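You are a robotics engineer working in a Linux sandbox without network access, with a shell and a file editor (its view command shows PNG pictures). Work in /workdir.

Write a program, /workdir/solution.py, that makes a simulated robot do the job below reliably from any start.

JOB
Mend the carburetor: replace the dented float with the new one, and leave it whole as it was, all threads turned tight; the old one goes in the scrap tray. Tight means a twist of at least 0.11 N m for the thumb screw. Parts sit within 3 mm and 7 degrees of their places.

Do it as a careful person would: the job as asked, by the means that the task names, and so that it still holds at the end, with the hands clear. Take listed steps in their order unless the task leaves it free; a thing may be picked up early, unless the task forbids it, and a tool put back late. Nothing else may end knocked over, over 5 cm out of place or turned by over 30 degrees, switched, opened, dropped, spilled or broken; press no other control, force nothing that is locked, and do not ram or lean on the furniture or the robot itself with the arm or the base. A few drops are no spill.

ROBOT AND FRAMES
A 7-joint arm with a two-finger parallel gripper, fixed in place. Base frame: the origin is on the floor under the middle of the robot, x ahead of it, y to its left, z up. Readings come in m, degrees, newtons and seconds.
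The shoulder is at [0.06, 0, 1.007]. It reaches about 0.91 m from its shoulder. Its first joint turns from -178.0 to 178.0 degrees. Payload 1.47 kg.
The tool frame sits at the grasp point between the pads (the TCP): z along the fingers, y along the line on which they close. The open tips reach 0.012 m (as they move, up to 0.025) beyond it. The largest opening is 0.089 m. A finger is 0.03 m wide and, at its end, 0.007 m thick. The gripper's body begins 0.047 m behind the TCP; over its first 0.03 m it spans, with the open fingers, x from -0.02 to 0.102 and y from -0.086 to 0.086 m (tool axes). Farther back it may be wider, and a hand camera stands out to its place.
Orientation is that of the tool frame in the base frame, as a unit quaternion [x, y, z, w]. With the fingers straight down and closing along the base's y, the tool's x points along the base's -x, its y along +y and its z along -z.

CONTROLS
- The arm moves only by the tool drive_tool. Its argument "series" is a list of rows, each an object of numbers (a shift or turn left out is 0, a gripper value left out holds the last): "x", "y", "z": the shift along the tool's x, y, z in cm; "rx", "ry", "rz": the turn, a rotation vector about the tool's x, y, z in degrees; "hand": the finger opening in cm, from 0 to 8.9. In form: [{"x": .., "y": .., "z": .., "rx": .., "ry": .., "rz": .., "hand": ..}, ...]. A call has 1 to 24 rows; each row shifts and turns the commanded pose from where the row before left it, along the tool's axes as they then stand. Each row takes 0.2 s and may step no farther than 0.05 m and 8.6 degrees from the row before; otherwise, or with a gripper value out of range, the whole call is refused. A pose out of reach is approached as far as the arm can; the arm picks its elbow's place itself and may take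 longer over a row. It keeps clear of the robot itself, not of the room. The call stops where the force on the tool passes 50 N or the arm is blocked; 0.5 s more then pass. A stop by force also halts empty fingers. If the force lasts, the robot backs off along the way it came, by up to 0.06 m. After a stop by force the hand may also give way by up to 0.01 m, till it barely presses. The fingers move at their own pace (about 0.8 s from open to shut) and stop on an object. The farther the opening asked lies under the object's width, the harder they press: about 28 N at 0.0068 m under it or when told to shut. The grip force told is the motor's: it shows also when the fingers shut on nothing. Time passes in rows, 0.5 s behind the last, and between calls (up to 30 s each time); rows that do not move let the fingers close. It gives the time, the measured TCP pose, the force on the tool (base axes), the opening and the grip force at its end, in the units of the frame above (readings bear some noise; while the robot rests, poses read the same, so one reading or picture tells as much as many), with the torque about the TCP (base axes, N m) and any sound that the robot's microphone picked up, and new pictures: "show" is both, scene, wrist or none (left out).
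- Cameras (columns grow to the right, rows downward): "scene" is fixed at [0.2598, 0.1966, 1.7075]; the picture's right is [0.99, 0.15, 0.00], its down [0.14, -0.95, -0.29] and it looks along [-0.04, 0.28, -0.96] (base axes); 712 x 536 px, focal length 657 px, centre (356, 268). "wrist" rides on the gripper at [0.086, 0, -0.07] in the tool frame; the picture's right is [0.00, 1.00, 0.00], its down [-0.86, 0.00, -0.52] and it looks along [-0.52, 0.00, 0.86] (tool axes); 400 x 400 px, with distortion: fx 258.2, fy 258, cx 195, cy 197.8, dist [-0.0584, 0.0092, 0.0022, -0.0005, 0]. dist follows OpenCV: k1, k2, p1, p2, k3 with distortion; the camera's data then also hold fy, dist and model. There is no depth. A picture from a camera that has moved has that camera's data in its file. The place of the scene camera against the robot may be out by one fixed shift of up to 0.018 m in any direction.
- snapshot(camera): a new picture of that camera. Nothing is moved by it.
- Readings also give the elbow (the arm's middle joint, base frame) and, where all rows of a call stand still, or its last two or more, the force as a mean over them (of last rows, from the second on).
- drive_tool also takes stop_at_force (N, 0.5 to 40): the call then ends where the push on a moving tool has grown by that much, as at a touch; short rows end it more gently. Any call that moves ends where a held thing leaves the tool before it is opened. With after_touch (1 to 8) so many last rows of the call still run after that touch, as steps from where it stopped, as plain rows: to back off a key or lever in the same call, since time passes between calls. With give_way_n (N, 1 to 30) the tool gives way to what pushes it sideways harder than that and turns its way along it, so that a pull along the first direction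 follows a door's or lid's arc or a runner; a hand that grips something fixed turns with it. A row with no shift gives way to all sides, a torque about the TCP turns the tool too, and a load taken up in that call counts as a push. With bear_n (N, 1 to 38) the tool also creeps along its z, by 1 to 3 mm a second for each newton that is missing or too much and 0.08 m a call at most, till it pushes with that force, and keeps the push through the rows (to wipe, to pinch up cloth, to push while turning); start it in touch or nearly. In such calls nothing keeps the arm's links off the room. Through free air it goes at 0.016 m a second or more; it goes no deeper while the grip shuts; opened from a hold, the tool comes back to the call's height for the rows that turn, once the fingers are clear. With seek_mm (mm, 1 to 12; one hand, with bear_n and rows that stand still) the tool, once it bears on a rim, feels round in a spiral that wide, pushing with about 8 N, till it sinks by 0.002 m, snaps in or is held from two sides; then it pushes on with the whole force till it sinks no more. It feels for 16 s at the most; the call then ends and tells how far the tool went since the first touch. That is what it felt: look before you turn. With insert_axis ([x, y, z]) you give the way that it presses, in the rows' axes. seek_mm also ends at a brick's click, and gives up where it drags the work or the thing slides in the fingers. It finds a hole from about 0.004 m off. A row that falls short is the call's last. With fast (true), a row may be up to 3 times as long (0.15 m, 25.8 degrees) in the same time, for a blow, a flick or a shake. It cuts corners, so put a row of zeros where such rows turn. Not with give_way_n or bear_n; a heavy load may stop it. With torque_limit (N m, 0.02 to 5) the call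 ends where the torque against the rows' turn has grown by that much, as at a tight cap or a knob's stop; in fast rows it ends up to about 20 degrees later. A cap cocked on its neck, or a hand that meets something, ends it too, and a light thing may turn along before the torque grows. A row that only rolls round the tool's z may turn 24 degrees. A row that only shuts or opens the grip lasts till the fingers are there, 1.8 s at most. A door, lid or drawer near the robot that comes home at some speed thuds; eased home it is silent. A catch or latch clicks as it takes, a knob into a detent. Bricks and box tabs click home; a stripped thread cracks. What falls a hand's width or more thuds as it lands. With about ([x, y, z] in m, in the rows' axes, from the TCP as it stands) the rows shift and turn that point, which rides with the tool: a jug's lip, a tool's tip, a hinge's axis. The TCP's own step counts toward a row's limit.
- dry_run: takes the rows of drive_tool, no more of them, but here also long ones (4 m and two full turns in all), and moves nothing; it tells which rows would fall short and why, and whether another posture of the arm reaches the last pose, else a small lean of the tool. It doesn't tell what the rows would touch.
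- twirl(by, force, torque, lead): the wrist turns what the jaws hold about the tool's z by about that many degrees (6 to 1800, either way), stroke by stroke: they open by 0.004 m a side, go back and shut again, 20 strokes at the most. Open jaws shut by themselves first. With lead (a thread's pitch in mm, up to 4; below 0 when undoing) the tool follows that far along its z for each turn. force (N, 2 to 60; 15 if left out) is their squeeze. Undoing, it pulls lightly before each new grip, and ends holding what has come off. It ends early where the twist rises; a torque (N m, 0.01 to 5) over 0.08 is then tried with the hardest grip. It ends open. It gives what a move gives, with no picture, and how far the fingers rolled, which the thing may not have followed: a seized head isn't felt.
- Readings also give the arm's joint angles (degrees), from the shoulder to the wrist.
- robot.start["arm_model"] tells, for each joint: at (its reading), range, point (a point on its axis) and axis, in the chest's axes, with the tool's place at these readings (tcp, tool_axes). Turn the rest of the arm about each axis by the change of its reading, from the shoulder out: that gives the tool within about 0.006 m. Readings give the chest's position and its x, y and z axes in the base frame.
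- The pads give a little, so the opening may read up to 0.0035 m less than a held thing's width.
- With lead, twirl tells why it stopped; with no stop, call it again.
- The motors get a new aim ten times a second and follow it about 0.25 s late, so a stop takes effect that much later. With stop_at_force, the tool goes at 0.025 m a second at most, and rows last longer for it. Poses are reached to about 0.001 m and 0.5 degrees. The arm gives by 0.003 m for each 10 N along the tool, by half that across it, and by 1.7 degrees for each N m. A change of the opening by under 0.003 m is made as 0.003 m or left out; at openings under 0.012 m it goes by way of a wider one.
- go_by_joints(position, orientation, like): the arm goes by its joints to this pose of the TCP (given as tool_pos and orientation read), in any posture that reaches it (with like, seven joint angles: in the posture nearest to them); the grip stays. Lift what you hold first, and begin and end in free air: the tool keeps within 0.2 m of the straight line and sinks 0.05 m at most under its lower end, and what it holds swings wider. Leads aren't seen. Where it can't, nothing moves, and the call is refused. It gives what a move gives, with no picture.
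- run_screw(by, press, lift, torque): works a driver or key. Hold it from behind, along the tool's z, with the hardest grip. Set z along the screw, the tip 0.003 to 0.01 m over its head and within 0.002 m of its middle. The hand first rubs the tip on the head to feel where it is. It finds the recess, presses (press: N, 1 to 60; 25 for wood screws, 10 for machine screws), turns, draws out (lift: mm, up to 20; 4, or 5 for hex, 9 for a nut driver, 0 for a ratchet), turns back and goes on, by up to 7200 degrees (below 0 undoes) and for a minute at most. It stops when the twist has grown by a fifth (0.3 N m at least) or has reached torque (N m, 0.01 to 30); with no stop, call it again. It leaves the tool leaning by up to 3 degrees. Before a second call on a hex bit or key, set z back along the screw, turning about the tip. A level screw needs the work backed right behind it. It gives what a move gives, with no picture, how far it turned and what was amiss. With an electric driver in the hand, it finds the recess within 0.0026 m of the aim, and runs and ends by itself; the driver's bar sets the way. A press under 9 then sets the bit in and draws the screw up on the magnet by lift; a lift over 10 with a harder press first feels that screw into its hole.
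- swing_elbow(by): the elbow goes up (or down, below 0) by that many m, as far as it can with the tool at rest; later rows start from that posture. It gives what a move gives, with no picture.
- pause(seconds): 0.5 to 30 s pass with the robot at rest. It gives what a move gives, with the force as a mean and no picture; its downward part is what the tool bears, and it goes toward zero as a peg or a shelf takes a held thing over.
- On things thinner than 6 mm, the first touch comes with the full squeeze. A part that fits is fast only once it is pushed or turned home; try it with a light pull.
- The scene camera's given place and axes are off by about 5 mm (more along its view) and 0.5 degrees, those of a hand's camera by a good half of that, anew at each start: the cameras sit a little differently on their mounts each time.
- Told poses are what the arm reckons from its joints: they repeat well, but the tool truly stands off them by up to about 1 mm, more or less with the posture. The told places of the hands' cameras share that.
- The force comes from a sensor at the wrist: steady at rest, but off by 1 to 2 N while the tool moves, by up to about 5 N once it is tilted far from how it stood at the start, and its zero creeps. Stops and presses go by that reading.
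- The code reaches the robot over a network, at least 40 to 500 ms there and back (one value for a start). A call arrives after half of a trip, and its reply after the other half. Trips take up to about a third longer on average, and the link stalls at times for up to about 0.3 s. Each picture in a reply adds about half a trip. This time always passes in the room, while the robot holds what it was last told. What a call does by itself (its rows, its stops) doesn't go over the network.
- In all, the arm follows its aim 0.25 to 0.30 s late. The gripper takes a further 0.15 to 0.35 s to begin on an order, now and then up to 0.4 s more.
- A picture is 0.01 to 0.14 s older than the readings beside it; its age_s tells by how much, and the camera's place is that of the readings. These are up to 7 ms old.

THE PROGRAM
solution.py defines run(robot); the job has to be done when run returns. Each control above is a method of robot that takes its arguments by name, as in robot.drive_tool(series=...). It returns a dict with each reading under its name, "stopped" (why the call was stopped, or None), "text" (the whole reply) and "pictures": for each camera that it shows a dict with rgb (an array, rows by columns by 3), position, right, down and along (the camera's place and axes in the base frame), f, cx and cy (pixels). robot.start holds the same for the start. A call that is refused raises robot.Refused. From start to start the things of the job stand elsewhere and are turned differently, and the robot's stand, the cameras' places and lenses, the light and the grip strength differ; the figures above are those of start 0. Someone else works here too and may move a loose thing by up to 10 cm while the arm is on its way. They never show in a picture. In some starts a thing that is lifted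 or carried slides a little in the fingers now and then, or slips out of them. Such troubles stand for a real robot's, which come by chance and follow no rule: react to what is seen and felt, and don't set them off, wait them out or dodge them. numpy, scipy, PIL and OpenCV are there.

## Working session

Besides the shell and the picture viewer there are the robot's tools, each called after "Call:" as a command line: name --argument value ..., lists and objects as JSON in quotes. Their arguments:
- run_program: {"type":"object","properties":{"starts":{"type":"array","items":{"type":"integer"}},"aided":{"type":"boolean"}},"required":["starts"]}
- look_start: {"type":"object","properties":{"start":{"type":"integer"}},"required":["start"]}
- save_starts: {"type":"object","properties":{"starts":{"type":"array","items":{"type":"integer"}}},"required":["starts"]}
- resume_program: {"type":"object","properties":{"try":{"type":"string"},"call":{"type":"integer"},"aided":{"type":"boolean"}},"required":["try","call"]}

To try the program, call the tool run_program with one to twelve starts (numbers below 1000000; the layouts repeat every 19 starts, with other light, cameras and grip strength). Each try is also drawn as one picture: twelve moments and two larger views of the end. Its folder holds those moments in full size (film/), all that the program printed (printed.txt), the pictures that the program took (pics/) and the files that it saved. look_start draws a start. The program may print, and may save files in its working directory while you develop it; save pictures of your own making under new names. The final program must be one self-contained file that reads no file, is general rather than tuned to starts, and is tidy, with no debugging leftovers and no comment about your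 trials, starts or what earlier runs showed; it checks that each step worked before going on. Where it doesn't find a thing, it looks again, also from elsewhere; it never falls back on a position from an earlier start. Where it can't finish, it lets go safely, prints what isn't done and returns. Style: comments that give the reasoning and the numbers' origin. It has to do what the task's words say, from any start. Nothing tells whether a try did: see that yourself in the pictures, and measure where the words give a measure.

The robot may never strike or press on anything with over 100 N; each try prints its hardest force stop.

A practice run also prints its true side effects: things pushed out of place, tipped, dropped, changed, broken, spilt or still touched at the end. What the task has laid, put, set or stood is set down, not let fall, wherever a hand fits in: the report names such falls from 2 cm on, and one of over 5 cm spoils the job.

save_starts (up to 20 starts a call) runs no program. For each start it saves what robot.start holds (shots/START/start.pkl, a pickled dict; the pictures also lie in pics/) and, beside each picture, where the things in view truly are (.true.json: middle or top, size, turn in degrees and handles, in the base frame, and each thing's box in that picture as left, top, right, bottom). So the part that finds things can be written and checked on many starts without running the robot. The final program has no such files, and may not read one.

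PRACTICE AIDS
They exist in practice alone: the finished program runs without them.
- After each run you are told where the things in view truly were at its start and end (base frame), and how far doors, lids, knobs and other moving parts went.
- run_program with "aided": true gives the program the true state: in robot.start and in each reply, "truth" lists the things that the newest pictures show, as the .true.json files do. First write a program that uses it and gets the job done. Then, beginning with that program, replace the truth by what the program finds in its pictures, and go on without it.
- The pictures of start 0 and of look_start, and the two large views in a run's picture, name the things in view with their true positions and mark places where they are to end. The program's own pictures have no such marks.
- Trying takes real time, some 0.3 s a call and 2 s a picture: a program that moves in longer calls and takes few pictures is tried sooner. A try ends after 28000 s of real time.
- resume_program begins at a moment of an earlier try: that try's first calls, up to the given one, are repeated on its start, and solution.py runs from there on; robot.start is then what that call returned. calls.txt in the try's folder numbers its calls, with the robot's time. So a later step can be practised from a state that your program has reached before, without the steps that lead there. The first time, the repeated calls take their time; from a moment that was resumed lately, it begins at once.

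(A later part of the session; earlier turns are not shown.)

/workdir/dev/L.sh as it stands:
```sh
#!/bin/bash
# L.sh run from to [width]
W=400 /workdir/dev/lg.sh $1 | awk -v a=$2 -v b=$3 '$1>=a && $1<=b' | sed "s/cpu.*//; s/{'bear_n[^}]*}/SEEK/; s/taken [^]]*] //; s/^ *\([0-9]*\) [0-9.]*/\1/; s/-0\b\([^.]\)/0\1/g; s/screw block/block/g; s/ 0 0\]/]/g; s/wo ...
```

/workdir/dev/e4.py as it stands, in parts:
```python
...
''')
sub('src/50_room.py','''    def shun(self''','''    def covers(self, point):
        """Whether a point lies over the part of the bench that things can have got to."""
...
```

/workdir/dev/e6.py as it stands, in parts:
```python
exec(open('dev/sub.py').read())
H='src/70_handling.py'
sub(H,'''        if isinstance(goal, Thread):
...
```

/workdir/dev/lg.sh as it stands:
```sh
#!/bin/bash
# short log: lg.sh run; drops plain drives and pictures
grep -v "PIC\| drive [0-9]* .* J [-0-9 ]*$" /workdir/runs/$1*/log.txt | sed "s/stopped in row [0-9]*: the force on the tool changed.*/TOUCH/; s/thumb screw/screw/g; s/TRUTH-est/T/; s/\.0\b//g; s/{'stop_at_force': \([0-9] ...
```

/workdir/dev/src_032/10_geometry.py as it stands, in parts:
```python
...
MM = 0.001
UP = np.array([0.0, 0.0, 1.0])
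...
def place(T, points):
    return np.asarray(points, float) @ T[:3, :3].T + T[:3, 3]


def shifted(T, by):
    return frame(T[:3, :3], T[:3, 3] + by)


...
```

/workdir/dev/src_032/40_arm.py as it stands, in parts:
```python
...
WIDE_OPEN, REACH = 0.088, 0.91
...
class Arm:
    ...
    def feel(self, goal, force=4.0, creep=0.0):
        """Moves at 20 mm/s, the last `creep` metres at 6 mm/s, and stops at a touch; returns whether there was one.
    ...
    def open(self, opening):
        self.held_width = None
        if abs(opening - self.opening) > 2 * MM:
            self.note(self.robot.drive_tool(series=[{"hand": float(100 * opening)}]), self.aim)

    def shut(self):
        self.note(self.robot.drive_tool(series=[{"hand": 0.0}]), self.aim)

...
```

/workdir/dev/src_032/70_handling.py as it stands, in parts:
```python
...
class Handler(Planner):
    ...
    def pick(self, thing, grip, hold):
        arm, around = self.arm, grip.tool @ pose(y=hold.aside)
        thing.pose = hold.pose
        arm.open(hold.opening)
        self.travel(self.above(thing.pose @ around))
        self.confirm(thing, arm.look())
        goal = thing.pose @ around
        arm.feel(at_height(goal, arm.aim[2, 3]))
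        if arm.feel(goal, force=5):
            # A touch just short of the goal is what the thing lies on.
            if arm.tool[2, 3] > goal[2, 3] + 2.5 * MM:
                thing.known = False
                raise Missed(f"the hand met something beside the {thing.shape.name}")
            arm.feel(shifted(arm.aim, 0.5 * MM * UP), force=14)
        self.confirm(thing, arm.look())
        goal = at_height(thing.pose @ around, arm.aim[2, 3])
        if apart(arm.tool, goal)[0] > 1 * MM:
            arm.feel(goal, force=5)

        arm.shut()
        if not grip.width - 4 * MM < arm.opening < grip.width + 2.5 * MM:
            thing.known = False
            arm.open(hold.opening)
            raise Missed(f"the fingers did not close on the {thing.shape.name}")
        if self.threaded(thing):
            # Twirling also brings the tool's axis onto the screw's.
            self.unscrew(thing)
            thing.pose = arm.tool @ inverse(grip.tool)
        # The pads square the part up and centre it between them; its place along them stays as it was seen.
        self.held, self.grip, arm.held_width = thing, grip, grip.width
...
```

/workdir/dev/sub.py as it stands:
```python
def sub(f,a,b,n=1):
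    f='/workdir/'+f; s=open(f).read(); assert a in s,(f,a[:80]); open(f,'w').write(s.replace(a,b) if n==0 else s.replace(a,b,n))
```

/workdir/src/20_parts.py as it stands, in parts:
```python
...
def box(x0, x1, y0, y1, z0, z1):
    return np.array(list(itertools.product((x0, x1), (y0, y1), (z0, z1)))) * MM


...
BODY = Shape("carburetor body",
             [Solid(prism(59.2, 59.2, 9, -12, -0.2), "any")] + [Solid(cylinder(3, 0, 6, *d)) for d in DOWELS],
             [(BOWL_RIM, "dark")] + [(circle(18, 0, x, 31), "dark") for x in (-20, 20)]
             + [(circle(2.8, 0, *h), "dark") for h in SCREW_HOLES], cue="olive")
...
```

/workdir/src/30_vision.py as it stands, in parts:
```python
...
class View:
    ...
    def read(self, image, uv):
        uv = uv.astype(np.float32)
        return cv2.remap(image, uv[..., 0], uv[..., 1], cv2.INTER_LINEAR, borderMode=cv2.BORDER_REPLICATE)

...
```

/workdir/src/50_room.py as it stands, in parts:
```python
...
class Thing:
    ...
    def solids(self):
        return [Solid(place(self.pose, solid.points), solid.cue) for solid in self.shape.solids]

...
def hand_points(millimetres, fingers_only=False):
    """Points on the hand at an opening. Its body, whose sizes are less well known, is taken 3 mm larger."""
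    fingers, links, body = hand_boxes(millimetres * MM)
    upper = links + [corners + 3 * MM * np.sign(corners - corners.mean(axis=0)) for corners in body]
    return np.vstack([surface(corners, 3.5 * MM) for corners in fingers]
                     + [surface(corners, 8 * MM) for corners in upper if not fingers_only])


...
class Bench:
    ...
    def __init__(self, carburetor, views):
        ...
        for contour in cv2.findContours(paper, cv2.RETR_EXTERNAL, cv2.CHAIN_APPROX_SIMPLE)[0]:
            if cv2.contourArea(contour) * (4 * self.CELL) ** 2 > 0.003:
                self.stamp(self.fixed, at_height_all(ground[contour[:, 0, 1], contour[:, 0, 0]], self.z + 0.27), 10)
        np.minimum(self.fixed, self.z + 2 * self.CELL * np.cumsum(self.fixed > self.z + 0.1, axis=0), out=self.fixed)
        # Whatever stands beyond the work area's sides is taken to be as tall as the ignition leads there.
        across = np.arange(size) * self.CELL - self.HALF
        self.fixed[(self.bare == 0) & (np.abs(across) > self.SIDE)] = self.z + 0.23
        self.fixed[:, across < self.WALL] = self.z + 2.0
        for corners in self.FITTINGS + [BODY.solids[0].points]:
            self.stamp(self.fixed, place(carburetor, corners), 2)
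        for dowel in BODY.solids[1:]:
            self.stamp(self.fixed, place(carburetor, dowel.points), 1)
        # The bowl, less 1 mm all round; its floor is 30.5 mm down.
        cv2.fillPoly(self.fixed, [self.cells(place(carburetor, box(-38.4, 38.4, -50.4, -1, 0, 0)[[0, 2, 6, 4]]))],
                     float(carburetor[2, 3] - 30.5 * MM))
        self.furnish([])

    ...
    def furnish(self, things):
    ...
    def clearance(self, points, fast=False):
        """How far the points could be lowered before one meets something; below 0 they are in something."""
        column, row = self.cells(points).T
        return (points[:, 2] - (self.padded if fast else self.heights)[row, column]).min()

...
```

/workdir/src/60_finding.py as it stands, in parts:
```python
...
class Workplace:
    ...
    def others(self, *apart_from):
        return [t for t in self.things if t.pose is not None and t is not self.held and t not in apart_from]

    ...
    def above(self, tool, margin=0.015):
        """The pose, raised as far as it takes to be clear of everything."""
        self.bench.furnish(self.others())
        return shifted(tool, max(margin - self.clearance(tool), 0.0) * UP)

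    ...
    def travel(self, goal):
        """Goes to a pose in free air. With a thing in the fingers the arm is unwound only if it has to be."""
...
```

```bash
cd /workdir && cat src/60_finding.py
```

```text
# --------------------------------------------------------------------------
# Finding things
# --------------------------------------------------------------------------

def spot_carburetor(view):
    """The carburetor's rough pose from its two red screws, or None.

    Their heads are 100 mm apart, which gives the distance. That puts the small ones drawn on the leaflet far
    below any bench."""
    fits, (_, areas, middles) = [], view.red_patches
    for pair in map(list, itertools.permutations(range(1, len(areas)), 2)):
        rays = view.on_level(middles[pair], view.eye[2] - 1.0) - view.eye
        heads = view.eye + rays * 0.1 / np.linalg.norm(rays[0] - rays[1])
        discs = areas[pair] * view.pixel_size(heads.mean(axis=0)) ** 2 / (np.pi * 0.01 ** 2)
        if 0.6 < heads[0, 2] < 1.1 and 0.5 < discs.min() and discs.max() < 2.2:
            T = pose(*heads.mean(axis=0), yaw=bearing(heads[0] - heads[1])) @ pose(0, 40 * MM, -22 * MM)
            fits.append(fit(HORN, T, [view], np.array([0.01, 0.01, 0.01, 1e-4, 1e-4, 0.1]), reaches=(4, 3, 2.5)))
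    best = max(fits, key=merit, default=None)
    return best.pose if best and merit(best) > 0.45 else None


def merit(found):
    """A fit's support, discounted where less than half of the thing is in sight or its colour is missing or spills."""
    return found.support * min(2 * found.seen, 1.0) * min(4 * found.colour, 1.0) * max(1 - 4 * found.spill, 0.1)


class Workplace:
    """What is known of the bench and of the things on it, and the looks that keep this up to date."""

    # Below this merit a fit is taken to have missed its thing; true fits reach 0.6 to 1, false ones 0.2 to 0.4.
    FOUND = 0.5

    def __init__(self, arm):
        self.arm, self.bench = arm, None
        self.body, self.horn, self.block, self.tray = Thing(BODY), Thing(HORN), Thing(BLOCK), Thing(TRAY)
        self.baffle, self.old_float, self.new_float = Thing(BAFFLE), Thing(OLD_FLOAT), Thing(NEW_FLOAT)
        self.screws = [Thing(SCREW), Thing(SCREW)]
        self.things = [self.horn, self.block, self.tray, self.baffle, self.old_float, self.new_float] + self.screws
        # The thing in the fingers, and its pose in the tool frame.
        self.held, self.in_hand = None, None

    def find_carburetor(self):
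        """Brings the hand over the carburetor and returns its rough pose."""
        arm, pictures = self.arm, self.arm.robot.start["pictures"]
        scene = arm.view_of(pictures["scene"], "scene")
        seen = [spot_carburetor(view) for view in (scene, arm.view_of(pictures["wrist"]))]
        points = [T[:3, 3] for T in seen if T is not None]
        # Failing that, the hand looks where the fixed camera looks, and to either side of it.
        watched = scene.on_level([scene.centre], arm.shoulder[2] - 0.2)[0]
        points += [place(pose(*arm.shoulder, yaw=arm.azimuth(watched) + turn), (0.42, 0, -0.17))
                   for turn in (0, -25, 25, -50)]
        arm.move(at_height(arm.aim, max(arm.aim[2, 3], points[0][2] + 0.3)), opening=WIDE_OPEN)
        for _ in range(len(points)):
            point = points.pop(0)
            arm.unfold(looking_at(point, arm.azimuth(point), 20, 0.4))
            T = spot_carburetor(arm.look())
            if T is not None:
                return T
            # The arm may have been in the fixed camera's way before.
            T = spot_carburetor(arm.look("scene"))
            if T is not None and np.linalg.norm(T[:3, 3] - point) > 0.05:
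                points.insert(0, T[:3, 3])
        raise Trouble("the carburetor was not found")

    def survey(self):
        """Looks at the carburetor from all sides: that calibrates the hand camera, places the parts, maps the bench."""
        arm = self.arm
        rough = self.find_carburetor()
        middle, shots = place(rough, (0, 0, 15 * MM)), []
        # Twist, tilt and distance. The hand stays 50 mm over the throat and short of the leaflet.
        for twist, tilt, distance in [(0, 25, 0.35), (0, 0, 0.23), (70, 0, 0.2), (70, 25, 0.25), (135, 10, 0.21),
                                      (0, 25, 0.23), (-70, 25, 0.2), (-70, 0, 0.25), (-135, 10, 0.21)]:
            arm.move(looking_at(middle, arm.azimuth(middle) + twist, tilt, distance))
            shots.append((arm.picture(), "wrist", arm.tool))
        arm.wood["wrist"] = bench_colour([shot[0] for shot in shots])
        arm.correction = calibrate([arm.view_of(*shot) for shot in shots])
        views = [arm.view_of(*shot) for shot in shots]

        heads = [Solid(place(rough, cylinder(10, 6, 24, *hole))) for hole in SCREW_HOLES]
        found = fit(HORN, rough, views[1:], LEVEL, reaches=(12, 8, 6, 4, 3, 2.5), blockers=heads)
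        if merit(found) < self.FOUND:
            raise Trouble("the carburetor does not look as it should")
        self.body.pose = self.horn.pose = found.pose
        self.body.known = self.horn.known = True
        self.bench = Bench(found.pose, views)
        for screw, hole in zip(self.screws, SCREW_HOLES):
            screw.pose = found.pose @ pose(*np.array(hole) * MM, SCREW_TIGHT_Z)
            screw.known = True
        # These only need rough places for now; each is looked at closely when its turn comes.
        for thing in (self.tray, self.block, self.new_float):
            fits = self.search(thing, views[0], self.bench.z, thing.shape.ups[:1])
            if fits and merit(fits[0]) > 0.35:
                thing.pose = fits[0].pose

    def others(self, *apart_from):
        return [t for t in self.things if t.pose is not None and t is not self.held and t not in apart_from]

    def neighbours(self, thing):
        """The things on the bench that stand nearer to a thing than an open finger is thick, nearest first."""
        points = place(thing.pose, part_points(thing.shape))
        gaps = [(min(solid.distance(points).min() for solid in other.solids()), other) for other in self.others(thing)
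                if other.shape.bottom(other.pose) < self.bench.z + 2 * MM]
        return [other for gap, other in sorted(gaps, key=lambda pair: pair[0]) if gap < 25 * MM]

    def blockers(self, thing):
        """What can hide a thing. The tray is too low and open for that."""
        solids = [solid for other in self.others(thing, self.tray) if other.known for solid in other.solids()]
        if self.held not in (None, thing):
            solids += Thing(self.held.shape, self.arm.tool @ self.in_hand).solids()
        return solids + ([] if thing is self.body else self.bench.bulk)

    def clearance(self, tool):
        """How far the hand, with what it holds, could sink from a pose and still be free to move fast."""
        points = hand_points(int(round(self.arm.opening / (4 * MM))) * 4)
        if self.held:
            points = np.vstack([points, place(self.in_hand, part_points(self.held.shape))])
        return self.bench.clearance(place(tool, points), fast=True)

    def above(self, tool, margin=0.015):
        """The pose, raised as far as it takes to be clear of everything."""
        self.bench.furnish(self.others())
        return shifted(tool, max(margin - self.clearance(tool), 0.0) * UP)

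    def resting(self):
        """A pose high over the carburetor, far from the wall and the leaflet."""
        point = place(self.bench.frame, (0, -0.02, 0.2))
        return hand_down(point, self.arm.azimuth(point))

    def route(self, goal):
        """The legs of a way through free air: straight where that is clear, else up, across and down."""
        arm = self.arm
        self.bench.furnish(self.others())

        def lack(start, end):
            return 0.012 - min(self.clearance(T) for T in arm.path(start, end, 0.012))

        if lack(arm.aim, goal) < 2 * MM:
            return [goal]
        level = max(arm.aim[2, 3], goal[2, 3])
        level += max(lack(at_height(arm.aim, level), at_height(goal, level)), 0.0)
        return [at_height(arm.aim, level), at_height(goal, level), goal]

    def go(self, legs):
        for leg in legs:
            length, angle = apart(self.arm.aim, leg)
            if length > 1 * MM or angle > 1:
                self.arm.move(leg, step=0.025 if self.held else 0.04)

    def unwind(self):
        """Restores the plain posture if need be. That may swing the hand 0.2 m aside, so it is done in the open."""
        arm, rest = self.arm, self.resting()
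        for goal in (frame(arm.aim[:3, :3], rest[:3, 3]), rest):
            if arm.wound_up():
                with suppress(OutOfReach):
                    self.go(self.route(goal))
                with suppress(OutOfReach):
                    if apart(arm.aim, rest)[0] < 0.06:
                        arm.unfold(rest)

    def travel(self, goal):
        """Goes to a pose in free air. With a thing in the fingers the arm is unwound only if it has to be."""
        if not self.held or not self.arm.reaches(self.route(goal)):
            self.unwind()
        legs = self.route(goal)
        if not self.arm.reaches(legs):
            raise OutOfReach("the arm cannot get there")
        self.go(legs)

    def look_at(self, point, twist=0, tilt=25, distance=0.2):
        """A view of a point, from as near that side and distance as there is room and the arm reaches."""
        self.bench.furnish(self.others())
        side = np.copysign(1, twist)
        # Twist, tilt, and how far the whole view leans back towards the robot, which serves for far points.
        for twist, tilt, back in [(twist, tilt, 0), (twist, 0, 0), (twist + 40 * side, 0, 0), (50 * side, -15, 0),
                                  (twist, tilt, 20), (twist, tilt, 35)]:
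            pivot = pose(*point, yaw=self.arm.azimuth(point), pitch=-back)
            for farther in np.arange(0, 0.25, 0.02):
                tool = pivot @ looking_at(np.zeros(3), twist, 0 if self.held else tilt, distance + farther)
                if self.clearance(tool) > 0.015:
                    break
            with suppress(OutOfReach):
                self.travel(self.above(tool))
                # Wide open, the fingers hide the least.
                if not self.held and self.bench.clearance(place(self.arm.aim, hand_points(88)), fast=True) > 0.015:
                    self.arm.open(WIDE_OPEN)
                return self.arm.look()
        raise OutOfReach("the arm cannot bring the camera there")

    def refit(self, thing, views, freedom=LYING):
        """Updates a thing's pose from views of the place where it should be; returns whether it is there."""
        found = fit(thing.shape, thing.pose, views, freedom, blockers=self.blockers(thing))
        thing.known = merit(found) > self.FOUND
        if thing.known:
            thing.pose = found.pose
        return thing.known

    def confirm(self, thing, view):
        """Makes sure from one close view that nobody has moved a thing.

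        This view shares the arm's error in this posture, but is surer of nothing else than the earlier views from
        several sides were; so the pose is moved halfway."""
        found = fit(thing.shape, thing.pose, [view], reaches=(5, 4, 3, 2.5), blockers=self.blockers(thing))
        if merit(found) < 0.3 or apart(found.pose, thing.pose)[0] > 4 * MM:
            # If it was missed in this very place before, and then found there, it is only hard to see from here.
            if np.linalg.norm(thing.pose[:3, 3] - thing.missed_at) > 3 * MM:
                thing.known, thing.missed_at = False, thing.pose[:3, 3]
                raise Trouble(f"the {thing.shape.name} is not where it was")
        elif merit(found) > 0.6:
            halfway = between(thing.pose, found.pose, 0.5)
            thing.pose = frame(thing.pose[:3, :3], halfway[:3, 3]) if thing.shape is SCREW else halfway

    def screw_places(self):
        """The poses in which a screw stands in a hole: tight, on its thread's start, or in the block."""
        holes = [(self.body, hole, z) for hole in SCREW_HOLES for z in (SCREW_TIGHT_Z, SCREW_START_Z)]
        holes += [(self.block, hole, SCREW_PARKED_Z) for hole in BLOCK_HOLES if self.block.pose is not None]
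        return [holder.pose @ pose(*np.array(hole) * MM, z) for holder, hole, z in holes]

    def search(self, thing, view, level, ups, count=3):
        """Fits of a thing anywhere in a view, best first, but for those that are some other thing's picture."""
        shape, blockers = thing.shape, self.blockers(thing)
        # The screws look like each other, and pieces of the air horn and the tray like a brass float.
        alike = (HORN, TRAY) if thing is self.new_float else (shape,)
        taken = [solid for other in self.others(thing) if other.known and other.shape in alike
                 for solid in other.solids()]

        def mistaken(T):
            sight = view.eye + 2 * (T[None, :3, 3] - view.eye)
            return any(solid.hides(view.eye, sight, 1 * MM)[0] for solid in taken)

        starts = [T for up in ups for T in candidates(shape, view, level, up, count, blockers)]
        starts += ([] if thing.pose is None else [thing.pose]) + (self.screw_places() if shape is SCREW else [])
        fits = [fit(shape, T, [view], reaches=(6, 4, 2.5), blockers=blockers) for T in starts if not mistaken(T)]
        return sorted((found for found in fits if not mistaken(found.pose)), key=merit, reverse=True)

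    def recognise(self, thing, point, views):
        """The best fit of a thing near a point, whichever way up and at whatever height it lies."""
        shape, blockers, eye = thing.shape, self.blockers(thing), views[0].eye
        fits = []
        for up in list(shape.ups) + ([Z] if shape is SCREW else []):
            level = point[2] - np.ptp(place(turned_up(up), shape.points)[:, 2]) / 2
            for rough in self.search(thing, views[0], max(level, self.bench.z), [up], 2)[:3]:
                # One view gives the sight line to it; the others tell how far along that line it is.
                ray = rough.pose[:3, 3] - eye
                lifts = self.bench.z + np.arange(0, 0.15, 0.006) - shape.bottom(rough.pose)
                tries = [shifted(rough.pose, ray * lift / ray[2]) for lift in lifts]
                for T in (rough.pose, tries[0], max(tries, key=lambda T: colour_seen(shape, T, views))):
                    fits.append(fit(shape, T, views, LEVEL, blockers=blockers))
        # Upside down and a little raised, a float looks much the same; so resting on the bench counts for a fit.
        best = max((found for found in fits if merit(found) > 0.15), default=None,
                   key=lambda found: merit(found) + 0.1 * (abs(shape.bottom(found.pose) - self.bench.z) < 2 * MM))
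        return self.refine(thing, best.pose, views) if best else NO_FIT

    def refine(self, thing, T, views, expected=()):
        """Fits a thing as resting flat where it should or could; as raised or leaning if the views clearly say so."""
        shape, blockers = thing.shape, self.blockers(thing)
        if not shape.pinches:
            return fit(shape, shape.stood(T, self.bench.z), views, blockers=blockers)
        free = fit(shape, T, views, LEVEL, blockers=blockers)

        def near(poses):
            gaps = [(S - free.pose)[:3, 3] for S in poses]
            return [S for S, gap in zip(poses, gaps) if np.hypot(*gap[:2]) < 5 * MM and abs(gap[2]) < 10 * MM]

        holes = near(self.screw_places()) if shape is SCREW and lean(T) < 20 else []
        rests = holes or near([*expected, shape.stood(free.pose, self.bench.z)])
        best = max([NO_FIT] + [fit(shape, S, views, blockers=blockers) for S in rests], key=merit)
        best = free if merit(free) > merit(best) + 0.1 else best
        # A hole holds a screw upright, and too little of it shows there to measure a lean.
        if holes and merit(best) > self.FOUND:
            return best
        starts = [free.pose] + (self.leanings(shape, free.pose, views, blockers) if merit(best) < 0.8 else [])
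        leaning = max((fit(shape, S, views, LOOSE, blockers=blockers) for S in starts), key=merit)
        return leaning if merit(leaning) > max(merit(free), merit(best)) + 0.1 else best

    @staticmethod
    def leanings(shape, T, views, blockers):
        """First guesses at how a thing leans. A screw may point any way; its red tells which are worth a fit."""
        if shape is SCREW:
            poses = [pose(*T[:3, 3], yaw=yaw, pitch=pitch) for pitch in (30, 60, 90, 120) for yaw in range(0, 360, 20)]
            return sorted(poses, key=lambda S: red_spill(S, views, blockers))[:8]
        return [frame(turn_matrix(np.radians(tip) * axis) @ T[:3, :3], T[:3, 3])
                for tip in (20, -20, 40, -40) for axis in pose(yaw=bearing(T[:3, 0]))[:3, :2].T]

    def hints(self, thing):
        """Points at which a thing may be: where it was last, then what views of the whole bench suggest."""
        if thing.pose is not None:
            yield thing.middle()
        last = self.bench.frame[:3, 3] if thing.pose is None else thing.pose[:3, 3]
        looks = [(last, 0, 28)] + [(place(self.bench.frame, (x, y, 0)), twist, tilt) for x, y, twist, tilt in [
            (0, -0.04, 0, 28), (0.17, -0.05, 0, 28), (-0.17, -0.05, 0, 28), (0, 0.1, 0, 10), (0.1, 0, 110, 0),
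            (-0.1, 0, -110, 0), (0.27, 0.08, 0, 28), (-0.27, 0.08, 0, 28)]]
        # A part that has been dropped can also lie in the bowl or on top of the carburetor.
        levels = [self.bench.z] + [self.bench.frame[2, 3] + z for z in (-0.01, 0.012) if thing.shape.pinches]
        for point, twist, tilt in looks:
            try:
                view = self.look_at(np.r_[point[:2], self.bench.z], twist, tilt, 0.38)
            except OutOfReach:
                continue
            fits = [found for level in levels for found in self.search(thing, view, level, thing.shape.ups[:2])]
            offered = []
            for found in sorted(fits, key=merit, reverse=True):
                pixel = view.project(found.pose[:3, 3])
                new = all(np.linalg.norm(pixel - p) > 15 for p in offered)
                if merit(found) > 0.35 and new and len(offered) < 2 and self.bench.covers(found.pose[:3, 3]):
                    offered.append(pixel)
                    yield Thing(thing.shape, found.pose).middle()

    def open_sides(self, thing, point, distance):
        """Twists and tilts for looks at a point: from above and from the sides, the unobstructed ones first."""
        blockers = self.blockers(thing)

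        def hidden(side):
            eye = place(looking_at(point, self.arm.azimuth(point) + side[0], side[1], distance), CAMERA_AT)
            return any(solid.hides(eye, point[None], 8 * MM)[0] for solid in blockers)

        return sorted([(0, 25), (75, 5), (-75, 5), (0, 0), (130, 5), (-130, 5), (40, 0), (-40, 0)], key=hidden)

    def inspect(self, thing, point):
        """Looks for a thing near a point, and from three sides if there is a sign of it; returns the best fit."""
        distance = 0.19 + np.ptp(thing.shape.points, axis=0).max() / 2
        first = self.open_sides(thing, point, distance)[0]
        views = [self.look_at(point, *first, distance)]
        glimpse = self.search(thing, views[0], max(point[2] - 0.01, self.bench.z), thing.shape.ups[:2], 2)
        if not glimpse or merit(glimpse[0]) < 0.3:
            return NO_FIT
        point = Thing(thing.shape, glimpse[0].pose).middle()
        for side in self.open_sides(thing, point, distance):
            with suppress(OutOfReach):
                views += [self.look_at(point, *side, distance)] if side != first and len(views) < 3 else []
        return self.recognise(thing, point, views) if len(views) > 1 else NO_FIT

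    def locate(self, thing):
        """Finds out where a thing is and how it lies, looking farther afield until it is found."""
        thing.known, best = False, NO_FIT
        for point in self.hints(thing):
            with suppress(OutOfReach):
                best = max(best, self.inspect(thing, point), key=merit)
            # Straight rims match other edges by chance, so more is asked of them before the search ends early.
            if merit(best) > (0.75 if thing.shape.rims else self.FOUND):
                break
        if merit(best) < self.FOUND:
            raise Lost(f"the {thing.shape.name} was not found")
        thing.pose, thing.known = best.pose, True
```

```bash
cd /workdir && cat dev/debug.py; dev/L.sh 035_start38 195 215 220
```

```text
# ======== development logging (not in the final build) ========
import pickle as _pk, time as _tm, traceback as _tb, os as _os, warnings as _w; _w.simplefilter("ignore")
_LOG=open('log.txt','w'); _S={'n':0,'clock':0,'pics':[],'truth':{},'work':None,'depth':0}
np.set_printoptions(precision=1,suppress=True,linewidth=220)
def _log(*a): print(f"{_S['n']:4d} {_S['clock']:6.1f}"+'  '*_S['depth'],*a,file=_LOG,flush=True)
def _d(T,ref=None):
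    if T is None: return 'None'
    w=_S['work']
    if ref is None: ref=w.bench.frame if w and w.bench else np.eye(4)
    T=inverse(ref)@T; return '[%.1f %.1f %.1f | %.1f %.1f %.1f]'%(*(T[:3,3]*1000),*Rotation.from_matrix(T[:3,:3]).as_euler('ZYX',degrees=True))
class _Proxy:
    def __init__(s,r): s.r=r; s.start=r.start; s.Refused=r.Refused
    def __getattr__(s,name):
        def call(**kw):
            try: o=getattr(s.r,name)(**kw)
            except s.Refused as e: _log('REFUSED',name,str(e)[:150]); raise
            _S['n']+=1; _S['clock']=o.get('clock',_S['clock'])
            if 'show' in kw:
                p=o['pictures'][kw['show']]
                _S['pics'].append(dict(pic=p,tool=frame(Rotation.from_quat(o['orientation']).as_matrix(),o['tool_pos']),w=o['grip_width'],cam=kw['show'],truth=o.get('truth'),n=_S['n'],tag=_S.get('step',''),fits=[]))
                t=o.get('truth'); t=t['things'] if isinstance(t,dict) else t
                _S['truth']=t or []
                _log('PIC',len(_S['pics'])-1)
            elif name=='dry_run': 'would fall short' in o and _log('dry',o['text'][:150])
            else:
                T=frame(Rotation.from_quat(o['orientation']).as_matrix(),o['tool_pos'])
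                _log(name[:5],len(kw.get('series',[])),{k:v for k,v in kw.items() if k not in('series','position','orientation','like')} or '',_d(T),'F',o['contact_force'],'w',o['grip_width'],'J',' '.join('%.0f'%j for j in o['joint angles']),(o['stopped'] or '')[:90],
                     {k:v for k,v in o.items() if k not in('clock','tool_pos','orientation','contact_force','grip_width','joint angles','stopped','text','pictures','truth','elbow','chest position','chest axes','mean force','stops so far','stopped in row 2',"joints allow a turn about the tool's z of")+(('ft_torque','grip_force') if name!='twirl' else ())} or '')
            return o
        return call
def _truth(thing,T=None):
    w=_S['work']; nm={'baffle':'bowl baffle'}.get(thing.shape.name,thing.shape.name)
    c=[x for x in _S['truth'] if x['name']==nm and 'centre' in x]
    if not c or not w.bench or (thing.pose is None and T is None): return ''
    T=w.pose_of(thing) if T is None else T
    x=min(c,key=lambda x:np.linalg.norm(np.array(x['centre'])-T[:3,3]))
    m=place(T,(thing.shape.points.min(0)+thing.shape.points.max(0))/2)
    return 'TRUTH-est %s yaw %.0f tilt %s'%((np.array(x['centre'])-m)@w.bench.frame[:3,:3]*1000,wrap(x['yaw']-bearing(w.bench.frame[:3,0])),x.get('tilt'))
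def _wrap(cls,name,after=None):
    f=getattr(cls,name)
    def g(self,*a,**k):
        lab=name+' '+' '.join(x.shape.name if isinstance(x,Thing) else type(x).__name__ for x in a if isinstance(x,(Thing,Seat,Bin,Parking)))
        if after is None: _log('>',lab); _S['step']=lab
        _S['depth']+=1; t=_tm.process_time()
        try: r=f(self,*a,**k)
        except Exception as e:
            _S['depth']-=1
            if not hasattr(e,'told'): _log('!!',lab,type(e).__name__,e); e.told=1
            raise
        _S['depth']-=1
        if after: _log('=',lab,after(self,r,*a),'cpu %.1f'%(_tm.process_time()-t) if _tm.process_time()-t>.5 else '')
        return r
    setattr(cls,name,g)
_fit0=fit
def fit(shape,T,views,*a,**k):
    f=_fit0(shape,T,views,*a,**k); _S['last']=f; _S.setdefault('fits',[]).append(f); del _S['fits'][:-6]; return f
def _mark(views,thing,T):
    if T is not None:
      for p in _S['pics'][-len(views):]: p['fits'].append((thing.shape.name,T))
def _f(f): return 'sup %.2f seen %.2f col %.2f'%(f.support,f.seen,f.colour)
_wrap(Repair,'lower',lambda s,r,t,g:f'{r} gap {1000*(s.pose_of(s.held)[2,3]-t[2,3]):.1f} target {_d(t)}')
for _n in ('bring','pick','put','check','locate','survey','push_out','unscrew','screw_in'): _wrap(Repair,_n)
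_wrap(Repair,'refit',lambda s,r,t,v,*a:(_mark(v,t,_S['last'].pose),f"{r} {_d(_S['last'].pose)} {_f(_S['last'])} {_truth(t)}")[1])
def _conf(s,t,v,f=Repair.confirm):
    b=t.pose
    try: f(s,t,v)
    finally:
        F=_S['last']; _mark([v],t,F.pose); _log('= confirm',t.shape.name,t.known,_d(b),'d',(F.pose-b)[:3,3]@s.bench.frame[:3,:3]*1000,'%.1f'%apart(b,F.pose)[1],_f(F),_truth(t))
Repair.confirm=_conf
_wrap(Repair,'regard',lambda s,r,v:(_mark([v],s.held,s.arm.tool@s.in_hand),f"{_d(s.in_hand,np.eye(4))} taken {_d(s.as_taken,np.eye(4))} {_rg(s)} {_truth(s.held)}")[1])
def _rg(s):
    o=[]
    for L in (_S['fits'][:3],_S['fits'][3:]):
        f=max(L,key=lambda f:f.support); D=inverse(s.arm.tool)@f.pose
        o.append('(%.2f %s %.1f)'%(f.support,(D-s.as_taken)[:3,3]*1000,np.degrees(turn_vector(D[:3,:3]@s.as_taken[:3,:3].T)[1])))
    return ' '.join(o)
_wrap(Repair,'refine',lambda s,r,t,T,v,*a:(_mark(v,t,r.pose),f"{_d(r.pose)} {_f(r)} {_truth(t,r.pose)}")[1])
_wrap(Repair,'search',lambda s,r,t,*a:' '.join(_d(f.pose)+'%.2f'%merit(f) for f in r[:2]))
_wrap(Repair,'recognise',lambda s,r,t,p,v:f"{_d(r.pose)} {merit(r):.2f}")
_wrap(Repair,"stroke",lambda s,r,t:r and _d(r[0])+_d(r[1]))
_wrap(Repair,"plan",lambda s,r,t,g:r and f"{r.thing.shape.name if r.thing is not t else str()} grip {_d(r.grip.tool,np.eye(4))} cost {r.grip.cost}+{r.start.cost:.0f}+{r.end.cost:.0f} tool {_d(r.start.pose@r.grip.tool)} to {_d(r.end.pose@r.grip.tool)} open {r.start.opening} -> {type(r.goal).__name__}")
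_run0=run
def _save():
    w=_S['work']; _pk.dump(dict(pics=_S['pics'],correction=w.arm.correction,wood=w.arm.wood,C=w.bench.frame if w.bench else None),open('shots.pkl','wb'))
_steps0=Repair.steps
RESUME=None
def _steps(self):
    _S['work']=self; out=[]; L=_steps0(self); first=0
    if RESUME:
        st=_pk.load(open(RESUME,'rb')); first=st['k']; _S['n']=st['n']+_S.get('extra',0)
        self.arm.correction,self.arm.wood=st['correction'],st['wood']
        b=self.bench=Bench.__new__(Bench); b.front=-.214; b.__dict__.update(st['bench']); b.bulk=[Solid(place(b.frame,c)) for c in b.BULK]; b.furnish([])
        for t,x in zip(self.things+[self.body],st['things']): t.__dict__.update(x)
    for k,(name,f) in enumerate(L):
        def g(f=f,k=k,name=name):
            if k:
                _pk.dump(dict(k=k,n=_S['n'],correction=self.arm.correction,wood=self.arm.wood,bench={a:v for a,v in self.bench.__dict__.items() if a not in('bulk','heights','padded')},things=[{a:v for a,v in t.__dict__.items() if a!='shape'} for t in self.things+[self.body]]),open(f'state{k}.pkl','wb'))
            _S['k']=k; _log('#### STEP',k,name); f()
            if k==0: _log('cal',_d(self.arm.correction,np.eye(4)),'C',_d(self.body.pose,np.eye(4)),[(t.shape.name,_d(t.pose)) for t in (self.tray,self.block,self.new_float)])
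        out.append((name,g))
    return out[first:LAST]
LAST=None
Repair.steps=_steps
def run(robot):
    P=_Proxy(robot)
    if RESUME:
        P.start=dict(robot.start)
        if 'tool_pos' not in P.start: P.start.update(robot.pause(seconds=0.5)); _S['extra']=1
        if 'arm_model' not in P.start: P.start['arm_model']={'point':[[0.06,0,0]]}
    if DROPS: _plan_faults(robot)
    try: _run0(P)
    except Exception: _log(_tb.format_exc()); print(_tb.format_exc()[-600:])
    finally: _save()
# ---- fault injection: DROPS={step name fragment or number: share of the carry}; chosen by the start's clock-free hash
DROPS=None
def _plan_faults(robot):
    import zlib
    rng=np.random.default_rng(zlib.crc32(robot.start['pictures']['scene']['rgb'].tobytes())+FAULT_SEED)
    steps=rng.choice(DROPS,size=min(N_DROPS,len(DROPS)),replace=False) if DROPS else []
    _S['drops']={int(k):rng.uniform(0.05,1) for k in steps}; _log('faults',_S['drops'])
FAULT_SEED=0; N_DROPS=2
_travel0=Repair.travel
def _travel(self,goal):
    k=_S.get('k')
    if self.held and k in _S.get('drops',{}) and _S['step'].startswith('put') and not (self.held.shape is SCREW and abs(abs(place(self.bench.local,goal[:3,3])[0])-.13)<1e-4 and int(_S['drops'][k]*1000)%2):
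        u=_S['drops'].pop(k); arm=self.arm; self.bench.furnish(self.others())
        level=max(arm.aim[2,3],goal[2,3]); level+=max(0.012-min(self.clearance(T) for T in arm.path(at_height(arm.aim,level),at_height(goal,level),0.012)),0)
        arm.move(at_height(arm.aim,level),0.025)
        P=arm.path(arm.aim,at_height(goal,level),0.025); P=P[:max(1,int(round(u*len(P))))]
        while len(P)>20: arm.follow(P[:10]); P=P[10:]
        rows=arm.rows(P); w=arm.held_width; rows[max(len(rows)-3,0)]['hand']=float(100*(w+0.012))
        _log('INJECT drop',self.held.shape.name,u); arm.robot.drive_tool(series=rows)
        arm.note(arm.robot.drive_tool(series=[{'hand':0.0}]),P[-1])
    return _travel0(self,goal)
Repair.travel=_travel
195 = search screw [61.4 40.2 -97.7 | 104.2 -90 -65.8]1.00 [61.6 40.1 -97.5 | 104.3 -90 -65.1]0.96 
201 = search screw [61.6 40.2 -97.7 | 104.2 -90 -64.9]1.00 [61.6 40.1 -97.5 | 104.3 -90 -65.1]0.96 
201 = search screw [61.6 40.1 -97.5 | 104.3 -90 -65.1]0.96 [58.4 39.7 -107.7 | 50.2 0 180]0.26 
201 = search screw [61.6 40.1 -97.5 | 104.3 -90 -65.1]0.96 [66 42.3 -87.7 | 53.6]0.33 
201 = refine screw [61.8 40.1 -97.7 | 104.3 -90 -64.6] sup 0.98 seen 0.81 col 0.95 T [2. 0.4 0.2] yaw -51 tilt 90 
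201 = recognise screw [61.8 40.1 -97.7 | 104.3 -90 -64.6] 0.98 
201 = plan screw Seat None 
201 > push_out screw
201 = stroke screw [95 9.5 -75.8 | 165 -45 -180][94.9 102.5 -75.8 | 165 -45 -180] 
204 drive 1 [80.5 64.5 31.9 | 55.6 -0.1 180] F [-0.4, 0.2, -0.4] w 0 J 39 29 12 95 -7 56 43 the held thing left the tool; 
204 !! push_out screw Trouble the arm met something
205 > locate screw
210 = search screw [61.6 39.9 -97.9 | 104.2 -90 -64.2]0.96 [61.7 39.9 -97.7 | 104.3 -90 -64.2]0.96 
```

```bash
cd /workdir && ls runs/035_start38; awk '$1>=200 && $1<=206' runs/035_start38/log.txt | cut -c1-260; grep -n "left the tool" runs/035_start38/log.txt | cut -c1-260; sed -n 200,208p runs/035_start38/calls.txt | cut -c1-300
```

```text
calls.txt
film
film.png
log.txt
pics
printed.txt
shots.pkl
solution.py
 200 1135.1     drive 12  [79.9 64.3 9.0 | 55.6 -0.1 -179.9] F [-0.1, 0.9, -0.1] w 0.0885 J 39 30 12 97 -8 53 44  
 201 1136.2     PIC 25
 201 1136.2       = search thumb screw [61.6 40.2 -97.7 | 104.2 -90.0 -64.9]1.00 [61.6 40.1 -97.5 | 104.3 -90.0 -65.1]0.96 cpu 1.6
 201 1136.2       = search thumb screw [61.6 40.1 -97.5 | 104.3 -90.0 -65.1]0.96 [58.4 39.7 -107.7 | 50.2 0.0 180.0]0.26 
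 201 1136.2       = search thumb screw [61.6 40.1 -97.5 | 104.3 -90.0 -65.1]0.96 [66.0 42.3 -87.7 | 53.6 0.0 -0.0]0.33 
 201 1136.2       = refine thumb screw [61.8 40.1 -97.7 | 104.3 -90.0 -64.6] sup 0.98 seen 0.81 col 0.95 TRUTH-est [2.  0.4 0.2] yaw -51 tilt 90 
 201 1136.2     = recognise thumb screw [61.8 40.1 -97.7 | 104.3 -90.0 -64.6] 0.98 cpu 4.5
 201 1136.2   = plan thumb screw Seat None cpu 24.4
 201 1136.2   > push_out thumb screw
 201 1136.2     = stroke thumb screw [95.0 9.5 -75.8 | 165.0 -45.0 -180.0][94.9 102.5 -75.8 | 165.0 -45.0 -180.0] cpu 8.4
 202 1169.0     drive 1  [70.1 72.4 9.0 | 55.5 -1.0 -178.9] F [4.1, 9.7, 3.0] w 0.0 J 40 31 12 96 -8 52 45  
 204 1170.9     drive 1  [80.5 64.5 31.9 | 55.6 -0.1 180.0] F [-0.4, 0.2, -0.4] w 0.0 J 39 29 12 95 -7 56 43 stopped in row 1: the held thing left the tool; the commanded pose is now the measured one {'stopped in row 1': 'the held thing left the tool; the comm
 204 1170.9   !! push_out thumb screw Trouble the arm met something
 205 1172.2   drive 2 {'stop_at_force': 14} [80.4 64.7 38.7 | 55.6 0.0 180.0] F [-0.4, 0.0, -0.3] w 0.0 J 39 28 12 95 -7 58 43  
 205 1172.2   > locate thumb screw
128: 164 1027.8     drive 1  [80.7 63.7 7.9 | 55.5 0.0 179.9] F [-0.2, 0.2, -0.4] w 0.0 J 41 30 10 97 -6 53 43 stopped in row 1: the held thing left the tool; the commanded pose is now the measured one {'stopped in row 1': 'the held thing left the tool; the co
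179: 204 1170.9     drive 1  [80.5 64.5 31.9 | 55.6 -0.1 180.0] F [-0.4, 0.2, -0.4] w 0.0 J 39 29 12 95 -7 56 43 stopped in row 1: the held thing left the tool; the commanded pose is now the measured one {'stopped in row 1': 'the held thing left the tool; the 
201: 219 1223.7     drive 1  [79.7 64.0 37.1 | 55.5 -0.1 180.0] F [-0.4, 0.4, -0.6] w 0.0 J 38 28 13 95 -8 57 44 stopped in row 1: the held thing left the tool; the commanded pose is now the measured one {'stopped in row 1': 'the held thing left the tool; the 
223: 234 1276.9     drive 1  [80.4 64.4 37.7 | 55.5 -0.2 180.0] F [-0.5, 0.4, -0.3] w 0.0 J 38 28 14 95 -8 57 44 stopped in row 1: the held thing left the tool; the commanded pose is now the measured one {'stopped in row 1': 'the held thing left the tool; the 
244: 248 1328.8     drive 1  [80.6 63.6 44.7 | 55.6 -0.1 180.0] F [-0.4, 0.5, -0.8] w 0.0 J 37 28 15 95 -8 58 44 stopped in row 1: the held thing left the tool; the commanded pose is now the measured one {'stopped in row 1': 'the held thing left the tool; the 
200 736.8 s drive_tool
201 739.5 s dry_run
202 741.8 s drive_tool
203 743.0 s drive_tool
204 743.5 s dry_run
205 746.8 s drive_tool
206 747.9 s drive_tool
207 772.2 s dry_run
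208 773.5 s drive_tool
```

```bash
cd /workdir && python3 - <<'P'
exec(open('dev/sub.py').read())
sub('src/60_finding.py','''    def clearance(self, tool):
        """How far the hand, with what it holds, could sink from a pose and still be free to move fast."""
        points = hand_points(int(round(self.arm.opening / (4 * MM))) * 4)
        if self.held:
''','''    def clearance(self, tool, opening=None):
        """How far the hand, with what it holds, could sink from a pose and still be free to move fast."""
        points = hand_points(int(round((self.arm.opening if opening is None else opening) / (4 * MM))) * 4)
        if self.held:
''')
sub('src/60_finding.py','''    def resting(self):
''','''    def finger_room(self, opening):
        """The least clearance that the hand has while its fingers swing to an opening."""
        self.bench.furnish(self.others())
        return min(self.clearance(self.arm.aim, width) for width in np.linspace(self.arm.opening, opening, 5))

    def set_fingers(self, opening):
        """Sets the empty fingers, after rising as far as it takes for them to catch on nothing."""
        room = self.finger_room(opening)
        if room < 5 * MM:
            self.arm.feel(shifted(self.arm.aim, (0.008 - room) * UP), force=14)
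        self.arm.open(opening)

    def resting(self):
''')
sub('src/60_finding.py','''                if not self.held and self.bench.clearance(place(self.arm.aim, hand_points(88)), fast=True) > 0.015:
''','''                if not self.held and self.finger_room(WIDE_OPEN) > 0.012:
''')
sub('src/70_handling.py','''        arm.open(hold.opening)
        self.travel(self.above(thing.pose @ around))
''','''        self.set_fingers(hold.opening)
        self.travel(self.above(thing.pose @ around))
''')
sub('src/70_handling.py','''        arm.shut()
        with suppress(OutOfReach):
''','''        self.set_fingers(0.0)
        with suppress(OutOfReach):
''')
sub('src/50_room.py','''        for corners in self.FITTINGS + [BODY.solids[0].points]:
''','''        for corners in self.FITTINGS + [box(-59.2, 59.2, -59.2, 59.2, -12, -0.2)]:
''')
P
dev/build.sh; awk 'length>120' src/*.py; cat dev/exp_drop.py; cat dev/tr.sh; cat dev/S.sh
```

```text
2311 lines
def _exp(robot):
    import zlib
    rng=np.random.default_rng(zlib.crc32(robot.start['pictures']['scene']['rgb'].tobytes())+FAULT_SEED)
    w=Repair(Arm(robot)); arm=w.arm; L=w.steps()
    for name,f in L[:3]: w.attempt(f)
    live=list(w.screws); C=w.bench.frame
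    for trial in range(TRIALS):
        if not live: break
        screw=live[trial%len(live)]; hole=SCREW_HOLES[rng.integers(2)]; thread=Thread(w.body,hole); _S['k']=None
        low,speed=MODES[rng.integers(len(MODES))]; u=rng.uniform(0.1,1); back=rng.integers(2)
        try:
            w.unreachable=[]; m=w.plan(screw,thread); w.pick(m.thing,m.grip,m.start)
            a=m.end.pose@m.grip.tool; b=frame(a[:3,:3],arm.aim[:3,3]); a=shifted(a,.028*UP); w.bench.furnish(w.others())
            level=a[2,3]+max(0.012-min(w.clearance(T) for T in arm.path(a,at_height(b,a[2,3]),0.012)),0)
            P=at_height(between(a,b,u),level); d=unit((b-a)[:3,3]*(1,1,0))*(-1 if back else 1)
            run_up=[shifted(P,d*speed*.2*k) for k in range(-2,5)]
            if low:
                z=max(w.above(at_height(T,w.bench.z),.012)[2,3] for T in run_up); run_up=[at_height(T,z) for T in run_up]
            else: run_up=[at_height(T,max(w.above(T,.012)[2,3] for T in run_up)) for T in run_up]
            w.travel(run_up[0]); rows=arm.rows(run_up[1:]); rows[0]['hand']=3.2
            at=place(w.bench.local,run_up[3][:3,3])*1000
            arm.robot.drive_tool(series=rows)
            with suppress(Trouble): arm.note(arm.robot.drive_tool(series=[{'hand':0.0}]),run_up[-1])
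            arm.held_width=None; n0=_S['n']; w.recover(); arm.robot.pause(seconds=5); where='?'
        except Trouble as e:
            _log('EXP setup failed',e); break
        try:
            w.find_again(screw); where=_d(screw.pose); _pk.dump([{a:v for a,v in t.__dict__.items() if a!='shape'} for t in w.things+[w.body]],open(f'drop{trial}.pkl','wb')); n1=_S['n']
            w.bring(screw,w.free_hole(screw)); res='ok'
        except Trouble as e:
            res='FAIL '+str(e); live.remove(screw); n1=0
            with suppress(Trouble):
                w.recover()
                if w.held: w.put(Anywhere())
        _log('EXP',trial,'low',low,'v',speed,'back',back,'at',at.round(),'->',where,res,'calls',_S['n']-n0,'n',n0)
    w.withdraw()
_run0=_exp
TRIALS=6; MODES=[(0,.125),(1,.125),(1,.04)]
#!/bin/bash
# troubles of a run: tr.sh 018 [max lines each]
for d in $(ls -d /workdir/runs/$1_start* | sort -V); do echo "== ${d##*start}"; awk '/#### STEP/{s=$5} /!!|left the tool|INJECT/{ $2="s" s; print}' $d/log.txt | sed 's/ F \[.*left the tool.*/ SLIP/; s/Trouble //; s/thumb screw/screw/g' | grep -v "slipped out" | cut -c1-120 | awk '{k=$0; sub(/^[0-9]+ /,"",k); if(c[k]++==0){o[n++]=k; f[k]=$1}} END{for(i=0;i<n;i++) print "  " f[o[i]], o[i], (c[o[i]]>1?"x" c[o[i]]:"")}' | head -${2:-8}; done
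#!/bin/bash
# S.sh run [from] [max lines]: short story of a run
/workdir/dev/L.sh $1 ${2:-0} 9999 ${4:-150} | grep "= recog\|= plan\|= stroke\|!!\|> push\|as much\|EXP\|Error\|limit" | grep -v "creep" | sed 's/ F \[/ F[/; s/ w 0.*J.*as much.*/ TOUCH/; s/cost [^ ]* //' | head -${3:-40}
```

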